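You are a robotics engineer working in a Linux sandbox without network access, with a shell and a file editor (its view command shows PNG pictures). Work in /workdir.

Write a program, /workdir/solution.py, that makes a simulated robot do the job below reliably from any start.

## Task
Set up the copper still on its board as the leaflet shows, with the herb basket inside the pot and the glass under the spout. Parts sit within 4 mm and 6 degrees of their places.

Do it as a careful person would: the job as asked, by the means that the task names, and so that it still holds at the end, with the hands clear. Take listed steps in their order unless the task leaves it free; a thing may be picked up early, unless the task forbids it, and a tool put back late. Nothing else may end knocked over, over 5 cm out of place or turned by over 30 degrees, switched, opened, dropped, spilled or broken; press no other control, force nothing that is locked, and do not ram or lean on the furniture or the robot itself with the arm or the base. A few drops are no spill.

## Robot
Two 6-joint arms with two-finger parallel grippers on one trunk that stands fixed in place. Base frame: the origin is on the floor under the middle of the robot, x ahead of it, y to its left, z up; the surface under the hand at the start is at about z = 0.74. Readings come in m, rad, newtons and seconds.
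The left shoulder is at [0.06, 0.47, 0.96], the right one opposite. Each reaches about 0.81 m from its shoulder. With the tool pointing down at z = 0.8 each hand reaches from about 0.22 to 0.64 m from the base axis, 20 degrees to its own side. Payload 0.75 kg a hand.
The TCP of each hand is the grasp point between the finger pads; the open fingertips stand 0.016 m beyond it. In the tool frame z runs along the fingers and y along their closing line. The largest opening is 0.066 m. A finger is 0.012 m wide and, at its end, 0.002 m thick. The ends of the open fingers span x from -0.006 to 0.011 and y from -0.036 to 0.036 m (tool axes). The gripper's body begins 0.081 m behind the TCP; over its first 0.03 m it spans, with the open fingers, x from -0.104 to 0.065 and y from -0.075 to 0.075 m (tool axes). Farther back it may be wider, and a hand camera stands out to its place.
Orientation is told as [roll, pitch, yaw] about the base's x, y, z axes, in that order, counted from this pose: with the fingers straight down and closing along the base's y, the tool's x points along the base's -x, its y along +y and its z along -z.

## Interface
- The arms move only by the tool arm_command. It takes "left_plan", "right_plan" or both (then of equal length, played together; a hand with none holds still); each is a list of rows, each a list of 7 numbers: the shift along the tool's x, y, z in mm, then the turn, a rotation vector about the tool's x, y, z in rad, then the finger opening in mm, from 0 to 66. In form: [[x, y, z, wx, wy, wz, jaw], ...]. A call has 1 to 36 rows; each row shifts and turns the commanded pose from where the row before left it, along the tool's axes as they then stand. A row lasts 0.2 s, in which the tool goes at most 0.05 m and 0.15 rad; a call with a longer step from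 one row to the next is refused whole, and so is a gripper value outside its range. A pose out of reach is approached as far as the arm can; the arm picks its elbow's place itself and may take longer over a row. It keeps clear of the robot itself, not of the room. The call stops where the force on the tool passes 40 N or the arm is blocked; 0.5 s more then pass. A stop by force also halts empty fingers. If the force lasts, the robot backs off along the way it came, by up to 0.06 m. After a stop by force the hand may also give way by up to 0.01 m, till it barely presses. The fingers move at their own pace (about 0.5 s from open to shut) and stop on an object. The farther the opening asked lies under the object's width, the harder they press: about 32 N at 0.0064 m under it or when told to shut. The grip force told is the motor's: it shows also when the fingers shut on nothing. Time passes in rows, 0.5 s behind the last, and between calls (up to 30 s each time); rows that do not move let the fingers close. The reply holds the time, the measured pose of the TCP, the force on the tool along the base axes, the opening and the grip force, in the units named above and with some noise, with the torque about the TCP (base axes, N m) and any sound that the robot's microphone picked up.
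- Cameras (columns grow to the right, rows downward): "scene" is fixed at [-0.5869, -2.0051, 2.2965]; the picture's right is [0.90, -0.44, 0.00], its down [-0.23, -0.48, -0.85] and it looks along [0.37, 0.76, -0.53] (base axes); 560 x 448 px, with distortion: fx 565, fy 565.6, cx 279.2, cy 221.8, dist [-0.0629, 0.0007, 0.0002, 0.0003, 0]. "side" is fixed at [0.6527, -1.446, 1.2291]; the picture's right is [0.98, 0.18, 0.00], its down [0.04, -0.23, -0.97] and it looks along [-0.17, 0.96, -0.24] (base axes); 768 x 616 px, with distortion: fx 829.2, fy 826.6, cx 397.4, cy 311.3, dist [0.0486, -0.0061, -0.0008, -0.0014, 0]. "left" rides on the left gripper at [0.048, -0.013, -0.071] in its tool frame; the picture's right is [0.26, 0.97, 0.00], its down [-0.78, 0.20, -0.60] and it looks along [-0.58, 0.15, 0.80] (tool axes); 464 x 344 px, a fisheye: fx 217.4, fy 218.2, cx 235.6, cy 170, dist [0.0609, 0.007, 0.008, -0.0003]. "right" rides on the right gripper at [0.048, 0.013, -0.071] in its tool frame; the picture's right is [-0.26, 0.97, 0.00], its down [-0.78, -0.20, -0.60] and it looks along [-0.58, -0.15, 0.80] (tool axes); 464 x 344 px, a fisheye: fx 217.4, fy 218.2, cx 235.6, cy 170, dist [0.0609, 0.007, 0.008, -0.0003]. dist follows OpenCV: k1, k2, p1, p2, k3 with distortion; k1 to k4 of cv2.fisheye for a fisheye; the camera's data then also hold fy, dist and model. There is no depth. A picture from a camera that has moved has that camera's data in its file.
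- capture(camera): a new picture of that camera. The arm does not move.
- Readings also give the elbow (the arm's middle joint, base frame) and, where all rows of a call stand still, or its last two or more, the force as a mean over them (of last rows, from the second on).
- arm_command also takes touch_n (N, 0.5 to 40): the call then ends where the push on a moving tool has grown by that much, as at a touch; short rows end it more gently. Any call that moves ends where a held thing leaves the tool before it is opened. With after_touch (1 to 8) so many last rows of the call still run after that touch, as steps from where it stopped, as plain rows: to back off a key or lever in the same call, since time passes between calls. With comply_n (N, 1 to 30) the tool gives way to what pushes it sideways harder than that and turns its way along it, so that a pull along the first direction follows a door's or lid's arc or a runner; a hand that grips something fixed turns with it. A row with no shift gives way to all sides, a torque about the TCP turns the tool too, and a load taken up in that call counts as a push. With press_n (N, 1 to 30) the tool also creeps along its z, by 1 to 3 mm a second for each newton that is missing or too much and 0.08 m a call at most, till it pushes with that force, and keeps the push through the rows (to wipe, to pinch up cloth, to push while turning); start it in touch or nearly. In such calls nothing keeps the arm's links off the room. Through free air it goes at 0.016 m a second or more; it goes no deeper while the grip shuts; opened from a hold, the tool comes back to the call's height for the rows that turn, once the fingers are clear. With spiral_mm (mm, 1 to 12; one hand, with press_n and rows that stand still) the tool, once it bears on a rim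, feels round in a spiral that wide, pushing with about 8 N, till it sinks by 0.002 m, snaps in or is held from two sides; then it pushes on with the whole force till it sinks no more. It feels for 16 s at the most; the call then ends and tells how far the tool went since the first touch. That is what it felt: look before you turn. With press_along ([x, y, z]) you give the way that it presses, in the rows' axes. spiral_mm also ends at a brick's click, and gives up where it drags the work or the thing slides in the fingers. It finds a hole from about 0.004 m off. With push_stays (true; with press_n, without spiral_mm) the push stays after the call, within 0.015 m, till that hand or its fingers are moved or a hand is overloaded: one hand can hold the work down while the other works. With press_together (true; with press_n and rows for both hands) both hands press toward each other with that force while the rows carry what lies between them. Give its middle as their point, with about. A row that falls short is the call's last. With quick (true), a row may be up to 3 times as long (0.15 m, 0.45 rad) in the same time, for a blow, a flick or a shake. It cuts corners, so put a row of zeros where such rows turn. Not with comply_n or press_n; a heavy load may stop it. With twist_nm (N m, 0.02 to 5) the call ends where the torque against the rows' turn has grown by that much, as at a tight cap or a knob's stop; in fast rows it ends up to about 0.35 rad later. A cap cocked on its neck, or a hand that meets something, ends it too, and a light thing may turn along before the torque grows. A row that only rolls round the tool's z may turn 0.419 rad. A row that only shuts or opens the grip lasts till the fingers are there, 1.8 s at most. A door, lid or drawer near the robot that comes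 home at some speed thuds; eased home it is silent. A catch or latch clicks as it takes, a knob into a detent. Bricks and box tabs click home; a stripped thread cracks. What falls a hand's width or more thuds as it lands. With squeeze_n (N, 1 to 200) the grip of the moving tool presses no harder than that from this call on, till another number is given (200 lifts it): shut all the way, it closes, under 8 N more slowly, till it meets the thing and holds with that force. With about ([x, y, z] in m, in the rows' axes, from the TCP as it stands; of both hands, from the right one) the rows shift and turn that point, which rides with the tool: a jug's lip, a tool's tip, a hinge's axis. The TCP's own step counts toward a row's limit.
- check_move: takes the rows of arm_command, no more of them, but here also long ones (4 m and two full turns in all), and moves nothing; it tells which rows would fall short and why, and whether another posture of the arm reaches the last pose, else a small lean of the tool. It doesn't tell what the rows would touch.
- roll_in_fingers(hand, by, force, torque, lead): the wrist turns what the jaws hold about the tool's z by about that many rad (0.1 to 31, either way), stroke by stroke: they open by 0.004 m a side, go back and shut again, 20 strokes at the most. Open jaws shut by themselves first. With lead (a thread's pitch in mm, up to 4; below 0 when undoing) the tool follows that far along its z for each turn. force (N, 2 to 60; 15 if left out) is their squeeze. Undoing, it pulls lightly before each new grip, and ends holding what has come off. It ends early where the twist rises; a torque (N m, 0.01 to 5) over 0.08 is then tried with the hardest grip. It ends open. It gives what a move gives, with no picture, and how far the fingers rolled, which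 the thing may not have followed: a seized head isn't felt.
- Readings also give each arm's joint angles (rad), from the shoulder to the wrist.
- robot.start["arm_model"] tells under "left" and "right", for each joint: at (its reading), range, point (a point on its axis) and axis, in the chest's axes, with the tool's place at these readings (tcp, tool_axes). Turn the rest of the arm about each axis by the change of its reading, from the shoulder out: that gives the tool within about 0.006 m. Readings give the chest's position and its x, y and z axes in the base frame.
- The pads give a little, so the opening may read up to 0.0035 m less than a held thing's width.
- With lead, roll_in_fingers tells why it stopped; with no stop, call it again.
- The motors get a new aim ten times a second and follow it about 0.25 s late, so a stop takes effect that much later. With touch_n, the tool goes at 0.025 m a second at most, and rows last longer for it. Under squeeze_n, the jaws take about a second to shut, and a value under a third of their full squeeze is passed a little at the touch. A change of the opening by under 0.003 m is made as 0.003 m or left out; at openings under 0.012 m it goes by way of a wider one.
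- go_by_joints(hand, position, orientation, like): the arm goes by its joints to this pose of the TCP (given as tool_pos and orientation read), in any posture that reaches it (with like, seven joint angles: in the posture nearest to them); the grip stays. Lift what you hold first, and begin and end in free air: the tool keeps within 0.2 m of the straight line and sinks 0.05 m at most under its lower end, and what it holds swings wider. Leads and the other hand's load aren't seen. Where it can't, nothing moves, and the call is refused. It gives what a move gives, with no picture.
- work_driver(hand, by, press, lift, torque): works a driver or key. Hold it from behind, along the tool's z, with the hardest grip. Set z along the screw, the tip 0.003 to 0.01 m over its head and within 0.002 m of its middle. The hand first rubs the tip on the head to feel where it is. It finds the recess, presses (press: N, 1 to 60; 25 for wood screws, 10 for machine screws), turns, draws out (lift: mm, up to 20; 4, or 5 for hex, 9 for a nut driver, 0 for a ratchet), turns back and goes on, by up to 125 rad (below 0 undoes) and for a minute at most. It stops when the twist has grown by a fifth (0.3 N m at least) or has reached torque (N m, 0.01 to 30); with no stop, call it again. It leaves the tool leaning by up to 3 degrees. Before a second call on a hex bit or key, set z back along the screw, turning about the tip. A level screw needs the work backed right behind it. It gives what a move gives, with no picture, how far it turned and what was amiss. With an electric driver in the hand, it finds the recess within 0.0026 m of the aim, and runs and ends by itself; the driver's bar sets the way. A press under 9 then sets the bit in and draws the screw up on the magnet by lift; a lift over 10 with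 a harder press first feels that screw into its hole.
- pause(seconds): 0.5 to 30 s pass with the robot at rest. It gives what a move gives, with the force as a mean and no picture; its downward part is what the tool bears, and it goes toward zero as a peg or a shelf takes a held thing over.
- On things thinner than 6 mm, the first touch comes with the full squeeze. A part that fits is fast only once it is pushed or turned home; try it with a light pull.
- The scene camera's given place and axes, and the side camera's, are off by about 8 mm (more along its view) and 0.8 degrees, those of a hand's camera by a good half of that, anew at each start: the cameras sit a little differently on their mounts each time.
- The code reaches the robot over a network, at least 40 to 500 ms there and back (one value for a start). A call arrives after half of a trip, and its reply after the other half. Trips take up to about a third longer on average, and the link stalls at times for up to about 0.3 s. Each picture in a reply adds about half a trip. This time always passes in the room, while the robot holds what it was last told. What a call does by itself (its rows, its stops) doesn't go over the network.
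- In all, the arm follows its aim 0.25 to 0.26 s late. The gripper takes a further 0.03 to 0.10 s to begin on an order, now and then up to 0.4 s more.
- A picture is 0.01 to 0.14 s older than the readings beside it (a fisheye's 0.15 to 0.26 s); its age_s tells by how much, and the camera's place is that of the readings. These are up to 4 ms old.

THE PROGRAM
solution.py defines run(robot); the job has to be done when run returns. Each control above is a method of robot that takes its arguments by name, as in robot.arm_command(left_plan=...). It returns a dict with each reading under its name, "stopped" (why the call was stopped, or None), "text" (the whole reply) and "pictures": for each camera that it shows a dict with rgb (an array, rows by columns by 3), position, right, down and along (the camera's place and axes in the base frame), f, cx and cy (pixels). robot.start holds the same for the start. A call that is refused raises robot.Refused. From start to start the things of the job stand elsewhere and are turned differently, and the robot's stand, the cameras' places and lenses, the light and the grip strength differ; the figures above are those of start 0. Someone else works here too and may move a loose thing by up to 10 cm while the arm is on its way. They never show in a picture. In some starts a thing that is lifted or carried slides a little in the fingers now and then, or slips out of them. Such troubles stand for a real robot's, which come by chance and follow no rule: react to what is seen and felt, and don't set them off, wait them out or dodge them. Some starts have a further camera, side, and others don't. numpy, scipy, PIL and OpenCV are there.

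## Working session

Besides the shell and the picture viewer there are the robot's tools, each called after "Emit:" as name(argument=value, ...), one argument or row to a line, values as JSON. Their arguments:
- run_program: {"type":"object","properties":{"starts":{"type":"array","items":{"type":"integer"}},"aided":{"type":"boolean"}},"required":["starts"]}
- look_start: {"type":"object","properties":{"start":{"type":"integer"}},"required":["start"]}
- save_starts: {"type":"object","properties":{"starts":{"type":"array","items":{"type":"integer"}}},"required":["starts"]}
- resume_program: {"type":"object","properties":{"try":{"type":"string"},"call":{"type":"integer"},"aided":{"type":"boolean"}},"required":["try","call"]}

Start 0 reads:
t: 0.0
left_tool_pos: [0.3668, 0.2014, 1.0117]
left_orientation: [0.007, 0.009, 0.001]
left_force: [-0.9, 0.6, 0.2]
left_moment: [0.05, -0.01, -0.03]
left_grip_width: 0.0659
left_grip_force: 0.1
left_joint angles: [0.719, 0.18, 0.0, 1.501, 0.0, 1.473, 0.719]
left_elbow: [0.144, 0.3959, 1.245]
right_tool_pos: [0.3355, -0.1129, 1.0033]
right_orientation: [-0.01, 0.007, 0.002]
right_force: [0.0, 0.8, -0.4]
right_moment: [0.01, 0.06, 0.01]
right_grip_width: 0.0659
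right_grip_force: 0.0
right_joint angles: [0.915, 0.332, 0.0, 1.309, 0.0, 1.513, 0.911]
right_elbow: [0.154, -0.3482, 1.224]
chest position: [-0.0001, 0.0, 0.9598]
chest axes: [[1.0, 0.0004, 0.0], [-0.0004, 1.0, 0.0], [0.0, 0.0, 1.0]]
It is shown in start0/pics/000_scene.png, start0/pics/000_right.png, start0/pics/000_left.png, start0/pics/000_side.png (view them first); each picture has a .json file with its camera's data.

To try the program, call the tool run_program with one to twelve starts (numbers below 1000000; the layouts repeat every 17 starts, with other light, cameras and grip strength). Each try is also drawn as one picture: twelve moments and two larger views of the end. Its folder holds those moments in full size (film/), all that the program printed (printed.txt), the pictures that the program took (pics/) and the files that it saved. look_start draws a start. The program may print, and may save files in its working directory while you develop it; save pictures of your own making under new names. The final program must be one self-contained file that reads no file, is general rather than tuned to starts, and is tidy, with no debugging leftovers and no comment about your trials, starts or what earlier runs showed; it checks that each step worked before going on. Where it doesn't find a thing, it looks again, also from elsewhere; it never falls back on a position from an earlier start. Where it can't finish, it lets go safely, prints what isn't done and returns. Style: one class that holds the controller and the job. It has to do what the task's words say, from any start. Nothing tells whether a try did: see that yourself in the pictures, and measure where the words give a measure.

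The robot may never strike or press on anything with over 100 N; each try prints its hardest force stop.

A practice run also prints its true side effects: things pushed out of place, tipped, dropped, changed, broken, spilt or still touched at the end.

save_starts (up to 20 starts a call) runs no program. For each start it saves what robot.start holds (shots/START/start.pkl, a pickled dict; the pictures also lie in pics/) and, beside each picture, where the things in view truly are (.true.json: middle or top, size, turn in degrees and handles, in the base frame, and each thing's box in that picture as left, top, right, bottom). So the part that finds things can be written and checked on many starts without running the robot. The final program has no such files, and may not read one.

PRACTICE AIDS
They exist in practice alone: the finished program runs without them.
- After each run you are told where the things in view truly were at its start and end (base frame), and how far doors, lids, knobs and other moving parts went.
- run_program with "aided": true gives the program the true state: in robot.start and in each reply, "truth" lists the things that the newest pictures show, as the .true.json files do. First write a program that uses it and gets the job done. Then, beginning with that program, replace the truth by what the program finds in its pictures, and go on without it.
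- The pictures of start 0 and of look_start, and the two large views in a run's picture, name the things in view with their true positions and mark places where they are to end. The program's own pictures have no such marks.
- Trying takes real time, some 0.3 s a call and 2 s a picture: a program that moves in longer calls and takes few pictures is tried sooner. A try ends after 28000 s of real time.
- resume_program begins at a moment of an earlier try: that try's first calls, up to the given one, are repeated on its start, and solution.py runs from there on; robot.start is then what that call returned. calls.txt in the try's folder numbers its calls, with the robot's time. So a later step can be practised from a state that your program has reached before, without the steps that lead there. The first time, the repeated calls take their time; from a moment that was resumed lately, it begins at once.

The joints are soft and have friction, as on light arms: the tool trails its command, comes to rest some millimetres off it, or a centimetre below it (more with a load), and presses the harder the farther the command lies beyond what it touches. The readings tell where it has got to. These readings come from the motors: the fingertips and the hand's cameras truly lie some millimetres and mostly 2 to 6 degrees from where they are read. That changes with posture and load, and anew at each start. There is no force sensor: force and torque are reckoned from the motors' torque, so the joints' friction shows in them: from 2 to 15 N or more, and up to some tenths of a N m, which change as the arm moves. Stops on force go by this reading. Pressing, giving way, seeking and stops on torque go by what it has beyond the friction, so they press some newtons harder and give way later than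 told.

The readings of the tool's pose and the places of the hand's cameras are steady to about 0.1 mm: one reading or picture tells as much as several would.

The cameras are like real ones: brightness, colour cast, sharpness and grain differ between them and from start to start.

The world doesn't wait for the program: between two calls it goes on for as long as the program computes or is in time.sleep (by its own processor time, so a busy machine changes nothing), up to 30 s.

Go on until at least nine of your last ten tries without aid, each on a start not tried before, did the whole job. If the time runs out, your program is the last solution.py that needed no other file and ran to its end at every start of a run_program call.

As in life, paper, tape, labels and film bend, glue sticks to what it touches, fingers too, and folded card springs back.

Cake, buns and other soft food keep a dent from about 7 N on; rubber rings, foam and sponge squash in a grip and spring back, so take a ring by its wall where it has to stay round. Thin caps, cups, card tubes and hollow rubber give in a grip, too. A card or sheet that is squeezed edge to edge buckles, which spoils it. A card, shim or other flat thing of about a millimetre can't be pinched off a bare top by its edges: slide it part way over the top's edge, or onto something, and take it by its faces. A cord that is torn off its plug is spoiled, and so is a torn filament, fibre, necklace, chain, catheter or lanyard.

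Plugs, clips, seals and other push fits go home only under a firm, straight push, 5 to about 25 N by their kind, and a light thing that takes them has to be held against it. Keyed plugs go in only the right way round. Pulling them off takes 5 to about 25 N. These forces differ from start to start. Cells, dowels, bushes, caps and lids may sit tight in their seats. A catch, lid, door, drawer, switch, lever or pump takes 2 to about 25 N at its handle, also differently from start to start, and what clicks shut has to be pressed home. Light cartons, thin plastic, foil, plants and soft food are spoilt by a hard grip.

```bash
cd /workdir; ls -laR . | head -50; for f in start0/pics/*.json; do echo $f; cat $f; echo; done; nproc; free -g; python3 -c "import cv2, numpy, scipy, sys; print(cv2.__version__, numpy.__version__, scipy.__version__, sys.version)"
```

```text
.:
total 16
drwxr-xr-x  4 agent agent 4096 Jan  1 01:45 .
drwxr-xr-x 22 root  root  4096 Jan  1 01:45 ..
drwxr-xr-x  2 agent agent 4096 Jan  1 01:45 pics
drwxr-xr-x  3 agent agent 4096 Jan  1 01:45 start0

./pics:
total 8
drwxr-xr-x 2 agent agent 4096 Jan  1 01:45 .
drwxr-xr-x 4 agent agent 4096 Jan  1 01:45 ..

./start0:
total 12
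drwxr-xr-x 3 agent agent 4096 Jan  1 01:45 .
drwxr-xr-x 4 agent agent 4096 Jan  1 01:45 ..
drwxr-xr-x 2 agent agent 4096 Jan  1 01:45 pics

./start0/pics:
total 1456
drwxr-xr-x 2 agent agent   4096 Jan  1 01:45 .
drwxr-xr-x 3 agent agent   4096 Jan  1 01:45 ..
-rw-r--r-- 1 agent agent    271 Jan  1  1970 000_left.json
-rw-r--r-- 1 agent agent 245566 Jan  1  1970 000_left.png
-rw-r--r-- 1 agent agent    271 Jan  1  1970 000_right.json
-rw-r--r-- 1 agent agent 223319 Jan  1  1970 000_right.png
-rw-r--r-- 1 agent agent    277 Jan  1  1970 000_scene.json
-rw-r--r-- 1 agent agent 351901 Jan  1  1970 000_scene.png
-rw-r--r-- 1 agent agent    276 Jan  1  1970 000_side.json
-rw-r--r-- 1 agent agent 641365 Jan  1  1970 000_side.png
start0/pics/000_left.json
{"position": [0.3198, 0.1884, 1.0825], "right": [-0.2553, 0.9668, 0.0081], "down": [0.781, 0.2013, 0.5911], "along": [0.5699, 0.1572, -0.8066], "f": 217.4, "cx": 235.6, "cy": 170.0, "fy": 218.2, "dist": [0.0609, 0.007, 0.008, -0.0003], "model": "fisheye", "age_s": 0.243}
start0/pics/000_right.json
{"position": [0.2879, -0.0998, 1.0744], "right": [0.2555, 0.9667, -0.0132], "down": [0.78, -0.198, 0.5936], "along": [0.5713, -0.162, -0.8046], "f": 217.4, "cx": 235.6, "cy": 170.0, "fy": 218.2, "dist": [0.0609, 0.007, 0.008, -0.0003], "model": "fisheye", "age_s": 0.211}
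start0/pics/000_scene.json
{"position": [-0.5869, -2.0051, 2.2965], "right": [0.8992, -0.4376, 0.0], "down": [-0.2326, -0.4779, -0.8471], "along": [0.3707, 0.7617, -0.5315], "f": 565.0, "cx": 279.2, "cy": 221.8, "fy": 565.6, "dist": [-0.0629, 0.0007, 0.0002, 0.0003, 0], "model": "radial", "age_s": 0.03}
start0/pics/000_side.json
{"position": [0.6527, -1.446, 1.2291], "right": [0.9844, 0.176, 0.0], "down": [0.0414, -0.2318, -0.9719], "along": [-0.1711, 0.9567, -0.2354], "f": 829.2, "cx": 397.4, "cy": 311.3, "fy": 826.6, "dist": [0.0486, -0.0061, -0.0008, -0.0014, 0], "model": "radial", "age_s": 0.024}
2
               total        used        free      shared  buff/cache   available
Mem:               3           0           3           0           0           3
Swap:              0           0           0
4.12.0 2.3.5 1.16.1 3.13.15 (main, Aug  5 2026, 12:25:43) [GCC 15.3.0]
```

View /workdir/start0/pics/000_scene.png

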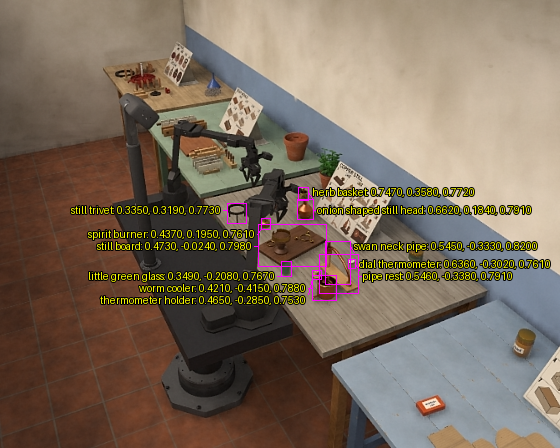

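View /workdir/start0/pics/000_side.png

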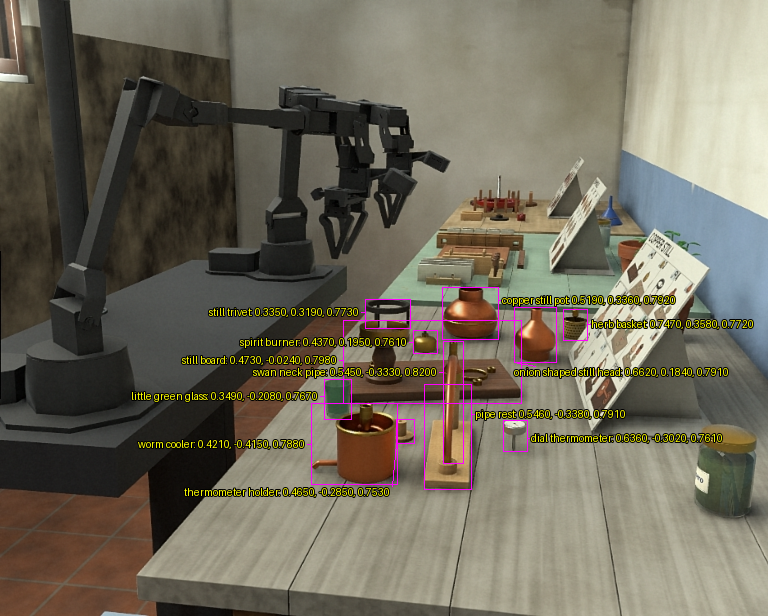

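View /workdir/start0/pics/000_left.png

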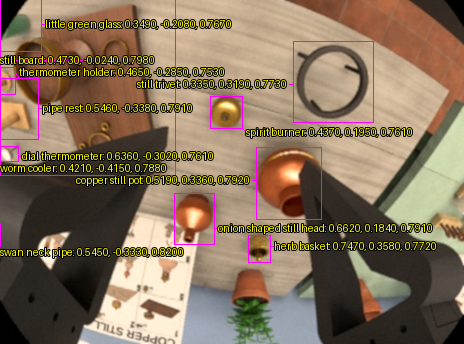

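View /workdir/start0/pics/000_right.png

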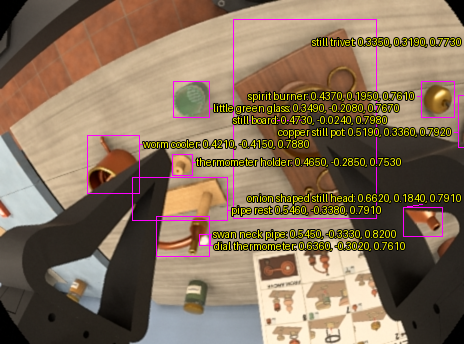

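Emit:
save_starts(
  starts=[0,1,2,3,4,5,6,7,8,9,10,11,12,13,14,15,16],
)

```text
shots/0: start.pkl, pics/000_scene.true.json, pics/000_right.true.json, pics/000_left.true.json, pics/000_side.true.json
shots/1: start.pkl, pics/000_scene.true.json, pics/000_right.true.json, pics/000_left.true.json, pics/000_side.true.json
shots/2: start.pkl, pics/000_scene.true.json, pics/000_right.true.json, pics/000_left.true.json, pics/000_side.true.json
shots/3: start.pkl, pics/000_scene.true.json, pics/000_right.true.json, pics/000_left.true.json, pics/000_side.true.json
shots/4: start.pkl, pics/000_scene.true.json, pics/000_right.true.json, pics/000_left.true.json, pics/000_side.true.json
shots/5: start.pkl, pics/000_scene.true.json, pics/000_right.true.json, pics/000_left.true.json, pics/000_side.true.json
shots/6: start.pkl, pics/000_scene.true.json, pics/000_right.true.json, pics/000_left.true.json, pics/000_side.true.json
shots/7: start.pkl, pics/000_scene.true.json, pics/000_right.true.json, pics/000_left.true.json, pics/000_side.true.json
shots/8: start.pkl, pics/000_scene.true.json, pics/000_right.true.json, pics/000_left.true.json, pics/000_side.true.json
shots/9: start.pkl, pics/000_scene.true.json, pics/000_right.true.json, pics/000_left.true.json, pics/000_side.true.json
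shots/10: start.pkl, pics/000_scene.true.json, pics/000_right.true.json, pics/000_left.true.json, pics/000_side.true.json
shots/11: start.pkl, pics/000_scene.true.json, pics/000_right.true.json, pics/000_left.true.json, pics/000_side.true.json
shots/12: start.pkl, pics/000_scene.true.json, pics/000_right.true.json, pics/000_left.true.json, pics/000_side.true.json
shots/13: start.pkl, pics/000_scene.true.json, pics/000_right.true.json, pics/000_left.true.json, pics/000_side.true.json
shots/14: start.pkl, pics/000_scene.true.json, pics/000_right.true.json, pics/000_left.true.json, pics/000_side.true.json
shots/15: start.pkl, pics/000_scene.true.json, pics/000_right.true.json, pics/000_left.true.json, pics/000_side.true.json
shots/16: start.pkl, pics/000_scene.true.json, pics/000_right.true.json, pics/000_left.true.json, pics/000_side.true.json
```

```bash
cd /workdir; ls -R shots/0 shots/1; for f in shots/0/pics/*.true.json; do echo $f; cat $f; echo; done; python3 -c "
import pickle
s=pickle.load(open('shots/0/start.pkl','rb'))
for k,v in s.items():
    if k=='pictures':
        for c,p in v.items(): print(c,{a:(b if a!='rgb' else b.shape) for a,b in p.items()})
    else: print(k,v)
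"
```

```text
shots/0:
pics
start.pkl

shots/0/pics:
000_left.json
000_left.png
000_left.true.json
000_right.json
000_right.png
000_right.true.json
000_scene.json
000_scene.png
000_scene.true.json
000_side.json
000_side.png
000_side.true.json

shots/1:
pics
start.pkl

shots/1/pics:
000_left.json
000_left.png
000_left.true.json
000_right.json
000_right.png
000_right.true.json
000_scene.json
000_scene.png
000_scene.true.json
000_side.json
000_side.png
000_side.true.json
shots/0/pics/000_left.true.json
{"time_s": 0.0, "things": [{"name": "still board", "centre": [0.473, -0.024, 0.798], "size": [0.3, 0.18, 0.116], "yaw": -165.0, "tilt": 0, "foot_top_z": [0.74, 0.856], "box": [0, -3, 175, 175]}, {"name": "spirit burner", "centre": [0.437, 0.195, 0.761], "size": [0.048, 0.048, 0.042], "yaw": -146.0, "tilt": 0, "foot_top_z": [0.74, 0.782], "box": [210, 96, 242, 128]}, {"name": "still trivet", "centre": [0.335, 0.319, 0.773], "size": [0.1, 0.1, 0.066], "yaw": -83.0, "tilt": 0, "foot_top_z": [0.74, 0.806], "box": [293, 41, 373, 122]}, {"name": "copper still pot", "centre": [0.519, 0.336, 0.792], "size": [0.12, 0.12, 0.104], "yaw": -175.0, "tilt": 0, "foot_top_z": [0.74, 0.844], "box": [256, 147, 321, 219]}, {"name": "herb basket", "centre": [0.747, 0.358, 0.772], "size": [0.054, 0.054, 0.064], "yaw": -114.0, "tilt": 0, "foot_top_z": [0.74, 0.804], "box": [248, 235, 270, 262]}, {"name": "onion shaped still head", "centre": [0.662, 0.184, 0.791], "size": [0.082, 0.078, 0.102], "yaw": -108.0, "tilt": 0, "foot_top_z": [0.74, 0.842], "box": [174, 193, 214, 244]}, {"name": "little green glass", "centre": [0.349, -0.208, 0.767], "size": [0.043, 0.043, 0.055], "yaw": -179.0, "tilt": 0, "foot_top_z": [0.74, 0.795], "box": [-17, -6, 41, 51]}, {"name": "worm cooler", "centre": [0.421, -0.415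, 0.788], "size": [0.08, 0.116, 0.097], "yaw": -83.0, "tilt": 0, "foot_top_z": [0.74, 0.837], "box": [-29, 53, -16, 83]}, {"name": "swan neck pipe", "centre": [0.545, -0.333, 0.82], "size": [0.181, 0.03, 0.136], "yaw": -86.0, "tilt": 0, "foot_top_z": [0.752, 0.888], "box": [-37, 104, -2, 151]}, {"name": "dial thermometer", "centre": [0.636, -0.302, 0.761], "size": [0.034, 0.034, 0.042], "yaw": 118.0, "tilt": 0, "foot_top_z": [0.74, 0.782], "box": [0, 146, 18, 161]}, {"name": "thermometer holder", "centre": [0.465, -0.285, 0.753], "size": [0.04, 0.04, 0.027], "yaw": -90.0, "tilt": 0, "foot_top_z": [0.74, 0.767], "box": [-9, 67, 15, 94]}, {"name": "pipe rest", "centre": [0.546, -0.338, 0.791], "size": [0.22, 0.06, 0.102], "yaw": -86.0, "tilt": 0, "foot_top_z": [0.74, 0.842], "box": [-36, 78, 38, 139]}]}
shots/0/pics/000_right.true.json
{"time_s": 0.0, "things": [{"name": "still board", "centre": [0.473, -0.024, 0.798], "size": [0.3, 0.18, 0.116], "yaw": -165.0, "tilt": 0, "foot_top_z": [0.74, 0.856], "box": [233, 19, 376, 218]}, {"name": "spirit burner", "centre": [0.437, 0.195, 0.761], "size": [0.048, 0.048, 0.042], "yaw": -146.0, "tilt": 0, "foot_top_z": [0.74, 0.782], "box": [421, 81, 454, 117]}, {"name": "still trivet", "centre": [0.335, 0.319, 0.773], "size": [0.1, 0.1, 0.066], "yaw": -83.0, "tilt": 0, "foot_top_z": [0.74, 0.806], "box": [467, 16, 497, 67]}, {"name": "copper still pot", "centre": [0.519, 0.336, 0.792], "size": [0.12, 0.12, 0.104], "yaw": -175.0, "tilt": 0, "foot_top_z": [0.74, 0.844], "box": [458, 95, 508, 147]}, {"name": "herb basket", "centre": [0.747, 0.358, 0.772], "size": [0.054, 0.054, 0.064], "yaw": -114.0, "tilt": 0, "foot_top_z": [0.74, 0.804]}, {"name": "onion shaped still head", "centre": [0.662, 0.184, 0.791], "size": [0.082, 0.078, 0.102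], "yaw": -108.0, "tilt": 0, "foot_top_z": [0.74, 0.842], "box": [403, 207, 442, 236]}, {"name": "little green glass", "centre": [0.349, -0.208, 0.767], "size": [0.043, 0.043, 0.055], "yaw": -179.0, "tilt": 0, "foot_top_z": [0.74, 0.795], "box": [173, 81, 209, 117]}, {"name": "worm cooler", "centre": [0.421, -0.415, 0.788], "size": [0.08, 0.116, 0.097], "yaw": -83.0, "tilt": 0, "foot_top_z": [0.74, 0.837], "box": [87, 135, 139, 193]}, {"name": "swan neck pipe", "centre": [0.545, -0.333, 0.82], "size": [0.181, 0.03, 0.136], "yaw": -86.0, "tilt": 0, "foot_top_z": [0.752, 0.888], "box": [156, 216, 209, 256]}, {"name": "dial thermometer", "centre": [0.636, -0.302, 0.761], "size": [0.034, 0.034, 0.042], "yaw": 118.0, "tilt": 0, "foot_top_z": [0.74, 0.782], "box": [199, 234, 210, 245]}, {"name": "thermometer holder", "centre": [0.465, -0.285, 0.753], "size": [0.04, 0.04, 0.027], "yaw": -90.0, "tilt": 0, "foot_top_z": [0.74, 0.767], "box": [172, 154, 192, 175]}, {"name": "pipe rest", "centre": [0.546, -0.338, 0.791], "size": [0.22, 0.06, 0.102], "yaw": -86.0, "tilt": 0, "foot_top_z": [0.74, 0.842], "box": [132, 177, 227, 220]}]}
shots/0/pics/000_scene.true.json
{"time_s": 0.0, "things": [{"name": "still board", "centre": [0.473, -0.024, 0.798], "size": [0.3, 0.18, 0.116], "yaw": -165.0, "tilt": 0, "foot_top_z": [0.74, 0.856], "box": [258, 224, 326, 266]}, {"name": "spirit burner", "centre": [0.437, 0.195, 0.761], "size": [0.048, 0.048, 0.042], "yaw": -146.0, "tilt": 0, "foot_top_z": [0.74, 0.782], "box": [261, 218, 270, 229]}, {"name": "still trivet", "centre": [0.335, 0.319, 0.773], "size": [0.1, 0.1, 0.066], "yaw": -83.0, "tilt": 0, "foot_top_z": [0.74, 0.806], "box": [227, 203, 246, 223]}, {"name": "copper still pot", "centre": [0.519, 0.336, 0.792], "size": [0.12, 0.12, 0.104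], "yaw": -175.0, "tilt": 0, "foot_top_z": [0.74, 0.844]}, {"name": "herb basket", "centre": [0.747, 0.358, 0.772], "size": [0.054, 0.054, 0.064], "yaw": -114.0, "tilt": 0, "foot_top_z": [0.74, 0.804], "box": [298, 187, 308, 200]}, {"name": "onion shaped still head", "centre": [0.662, 0.184, 0.791], "size": [0.082, 0.078, 0.102], "yaw": -108.0, "tilt": 0, "foot_top_z": [0.74, 0.842], "box": [297, 199, 313, 219]}, {"name": "little green glass", "centre": [0.349, -0.208, 0.767], "size": [0.043, 0.043, 0.055], "yaw": -179.0, "tilt": 0, "foot_top_z": [0.74, 0.795], "box": [281, 261, 291, 276]}, {"name": "worm cooler", "centre": [0.421, -0.415, 0.788], "size": [0.08, 0.116, 0.097], "yaw": -83.0, "tilt": 0, "foot_top_z": [0.74, 0.837], "box": [312, 275, 336, 300]}, {"name": "swan neck pipe", "centre": [0.545, -0.333, 0.82], "size": [0.181, 0.03, 0.136], "yaw": -86.0, "tilt": 0, "foot_top_z": [0.752, 0.888], "box": [325, 241, 350, 284]}, {"name": "dial thermometer", "centre": [0.636, -0.302, 0.761], "size": [0.034, 0.034, 0.042], "yaw": 118.0, "tilt": 0, "foot_top_z": [0.74, 0.782], "box": [348, 259, 355, 268]}, {"name": "thermometer holder", "centre": [0.465, -0.285, 0.753], "size": [0.04, 0.04, 0.027], "yaw": -90.0, "tilt": 0, "foot_top_z": [0.74, 0.767], "box": [312, 270, 321, 279]}, {"name": "pipe rest", "centre": [0.546, -0.338, 0.791], "size": [0.22, 0.06, 0.102], "yaw": -86.0, "tilt": 0, "foot_top_z": [0.74, 0.842], "box": [319, 254, 358, 293]}]}
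shots/0/pics/000_side.true.json
{"time_s": 0.0, "things": [{"name": "still board", "centre": [0.473, -0.024, 0.798], "size": [0.3, 0.18, 0.116], "yaw": -165.0, "tilt": 0, "foot_top_z": [0.74, 0.856], "box": [343, 320, 521, 403]}, {"name": "spirit burner", "centre": [0.437, 0.195, 0.761], "size": [0.048, 0.048, 0.042], "yaw": -146.0, "tilt": 0, "foot_top_z": [0.74, 0.782], "box": [413, 330, 437, 353]}, {"name": "still trivet", "centre": [0.335, 0.319, 0.773], "size": [0.1, 0.1, 0.066], "yaw": -83.0, "tilt": 0, "foot_top_z": [0.74, 0.806], "box": [365, 299, 410, 328]}, {"name": "copper still pot", "centre": [0.519, 0.336, 0.792], "size": [0.12, 0.12, 0.104], "yaw": -175.0, "tilt": 0, "foot_top_z": [0.74, 0.844], "box": [442, 287, 498, 339]}, {"name": "herb basket", "centre": [0.747, 0.358, 0.772], "size": [0.054, 0.054, 0.064], "yaw": -114.0, "tilt": 0, "foot_top_z": [0.74, 0.804], "box": [563, 309, 587, 340]}, {"name": "onion shaped still head", "centre": [0.662, 0.184, 0.791], "size": [0.082, 0.078, 0.102], "yaw": -108.0, "tilt": 0, "foot_top_z": [0.74, 0.842], "box": [514, 307, 556, 362]}, {"name": "little green glass", "centre": [0.349, -0.208, 0.767], "size": [0.043, 0.043, 0.055], "yaw": -179.0, "tilt": 0, "foot_top_z": [0.74, 0.795], "box": [324, 379, 351, 419]}, {"name": "worm cooler", "centre": [0.421, -0.415, 0.788], "size": [0.08, 0.116, 0.097], "yaw": -83.0, "tilt": 0, "foot_top_z": [0.74, 0.837], "box": [311, 403, 397, 484]}, {"name": "swan neck pipe", "centre": [0.545, -0.333, 0.82], "size": [0.181, 0.03, 0.136], "yaw": -86.0, "tilt": 0, "foot_top_z": [0.752, 0.888], "box": [443, 341, 463, 463]}, {"name": "dial thermometer", "centre": [0.636, -0.302, 0.761], "size": [0.034, 0.034, 0.042], "yaw": 118.0, "tilt": 0, "foot_top_z": [0.74, 0.782], "box": [503, 420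, 527, 451]}, {"name": "thermometer holder", "centre": [0.465, -0.285, 0.753], "size": [0.04, 0.04, 0.027], "yaw": -90.0, "tilt": 0, "foot_top_z": [0.74, 0.767], "box": [396, 419, 414, 443]}, {"name": "pipe rest", "centre": [0.546, -0.338, 0.791], "size": [0.22, 0.06, 0.102], "yaw": -86.0, "tilt": 0, "foot_top_z": [0.74, 0.842], "box": [424, 384, 471, 489]}]}
stopped None
text t: 0.0
left_tool_pos: [0.3668, 0.2014, 1.0117]
left_orientation: [0.007, 0.009, 0.001]
left_force: [-0.9, 0.6, 0.2]
left_moment: [0.05, -0.01, -0.03]
left_grip_width: 0.0659
left_grip_force: 0.1
left_joint angles: [0.719, 0.18, 0.0, 1.501, 0.0, 1.473, 0.719]
left_elbow: [0.144, 0.3959, 1.245]
right_tool_pos: [0.3355, -0.1129, 1.0033]
right_orientation: [-0.01, 0.007, 0.002]
right_force: [0.0, 0.8, -0.4]
right_moment: [0.01, 0.06, 0.01]
right_grip_width: 0.0659
right_grip_force: 0.0
right_joint angles: [0.915, 0.332, 0.0, 1.309, 0.0, 1.513, 0.911]
right_elbow: [0.154, -0.3482, 1.224]
chest position: [-0.0001, 0.0, 0.9598]
chest axes: [[1.0, 0.0004, 0.0], [-0.0004, 1.0, 0.0], [0.0, 0.0, 1.0]]
t 0.0
left_tool_pos [0.3668, 0.2014, 1.0117]
left_orientation [0.007, 0.009, 0.001]
left_force [-0.9, 0.6, 0.2]
left_moment [0.05, -0.01, -0.03]
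left_grip_width 0.0659
left_grip_force 0.1
left_joint angles [0.719, 0.18, 0.0, 1.501, 0.0, 1.473, 0.719]
left_elbow [0.144, 0.3959, 1.245]
right_tool_pos [0.3355, -0.1129, 1.0033]
right_orientation [-0.01, 0.007, 0.002]
right_force [0.0, 0.8, -0.4]
right_moment [0.01, 0.06, 0.01]
right_grip_width 0.0659
right_grip_force 0.0
right_joint angles [0.915, 0.332, 0.0, 1.309, 0.0, 1.513, 0.911]
right_elbow [0.154, -0.3482, 1.224]
chest position [-0.0001, 0.0, 0.9598]
chest axes [[1.0, 0.0004, 0.0], [-0.0004, 1.0, 0.0], [0.0, 0.0, 1.0]]
scene {'position': array([-0.5869, -2.0051,  2.2965]), 'right': array([ 0.8992, -0.4376,  0.    ]), 'down': array([-0.2326, -0.4779, -0.8471]), 'along': array([ 0.3707,  0.7617, -0.5315]), 'f': 565.0, 'cx': 279.2, 'cy': 221.8, 'fy': 565.6, 'dist': array([-0.0629,  0.0007,  0.0002,  0.0003,  0.    ]), 'model': 'radial', 'age_s': 0.03, 'rgb': (448, 560, 3)}
right {'position': array([ 0.2879, -0.0998,  1.0744]), 'right': array([ 0.2555,  0.9667, -0.0132]), 'down': array([ 0.78  , -0.198 ,  0.5936]), 'along': array([ 0.5713, -0.162 , -0.8046]), 'f': 217.4, 'cx': 235.6, 'cy': 170.0, 'fy': 218.2, 'dist': array([ 0.0609,  0.007 ,  0.008 , -0.0003]), 'model': 'fisheye', 'age_s': 0.211, 'rgb': (344, 464, 3)}
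left {'position': array([0.3198, 0.1884, 1.0825]), 'right': array([-0.2553,  0.9668,  0.0081]), 'down': array([0.781 , 0.2013, 0.5911]), 'along': array([ 0.5699,  0.1572, -0.8066]), 'f': 217.4, 'cx': 235.6, 'cy': 170.0, 'fy': 218.2, 'dist': array([ 0.0609,  0.007 ,  0.008 , -0.0003]), 'model': 'fisheye', 'age_s': 0.243, 'rgb': (344, 464, 3)}
side {'position': array([ 0.6527, -1.446 ,  1.2291]), 'right': array([0.9844, 0.176 , 0.    ]), 'down': array([ 0.0414, -0.2318, -0.9719]), 'along': array([-0.1711,  0.9567, -0.2354]), 'f': 829.2, 'cx': 397.4, 'cy': 311.3, 'fy': 826.6, 'dist': array([ 0.0486, -0.0061, -0.0008, -0.0014,  0.    ]), 'model': 'radial', 'age_s': 0.024, 'rgb': (616, 768, 3)}
arm_model {'left': {'at': [0.71908, 0.17925, 0.0, 1.50186, 0.00052, 1.47236, 0.7189], 'range': [[-3.05433, 3.05433], [-1.81514, 1.22173], [0.0, 0.0], [0.03491, 3.10669], [-3.05433, 3.05433], [-1.8326, 2.19911], [-3.05433, 3.05433]], 'point': [[0.06, 0.47, -0.048], [0.06, 0.47, 0.0], [0.06, 0.47, 0.0], [0.1443, 0.3962, 0.2846], [0.2939, 0.2652, 0.2626], [0.3687, 0.1998, 0.2516], [0.3677, 0.2005, 0.1468]], 'axis': [[0.0, 0.0, -1.0], [0.6587, 0.7524, 0.0], [0.0, 0.0, 0.0], [0.6587, 0.7524, 0.0], [-0.7478, 0.6547, 0.1101], [0.6586, 0.7525, -0.0006], [0.0093, -0.0073, 0.9999]], 'slides': [False, False, False, False, False, False, False], 'tcp': [0.3669, 0.2012, 0.0518], 'tool_axes': [[-1.0, -0.0006, 0.0085], [-0.0006, 1.0, 0.0073], [-0.0085, 0.0073, -0.9999]]}, 'right': {'at': [0.91385, 0.33214, 0.0, 1.30935, -0.00052, 1.51337, 0.91106], 'range': [[-3.05433, 3.05433], [-1.81514, 1.22173], [0.0, 0.0], [0.03491, 3.10669], [-3.05433, 3.05433], [-1.8326, 2.19911], [-3.05433, 3.05433]], 'point': [[0.06, -0.47, -0.0481], [0.06, -0.47, 0.0], [0.06, -0.47, 0.0], [0.1541, -0.348, 0.2642], [0.276, -0.19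, 0.2501], [0.3369, -0.111, 0.243], [0.3361, -0.1121, 0.1383]], 'axis': [[0.0, 0.0, 1.0], [-0.7919, 0.6107, 0.0], [0.0, 0.0, 0.0], [-0.7919, 0.6107, 0.0], [0.6092, 0.7899, -0.0706], [-0.7919, 0.6107, -0.0005], [-0.0077, -0.0108, -0.9999]], 'slides': [False, False, False, False, False, False, False], 'tcp': [0.3354, -0.1131, 0.0433], 'tool_axes': [[-1.0, -0.002, 0.0069], [-0.0021, 0.9999, -0.0108], [-0.0069, -0.0108, -0.9999]]}}
```

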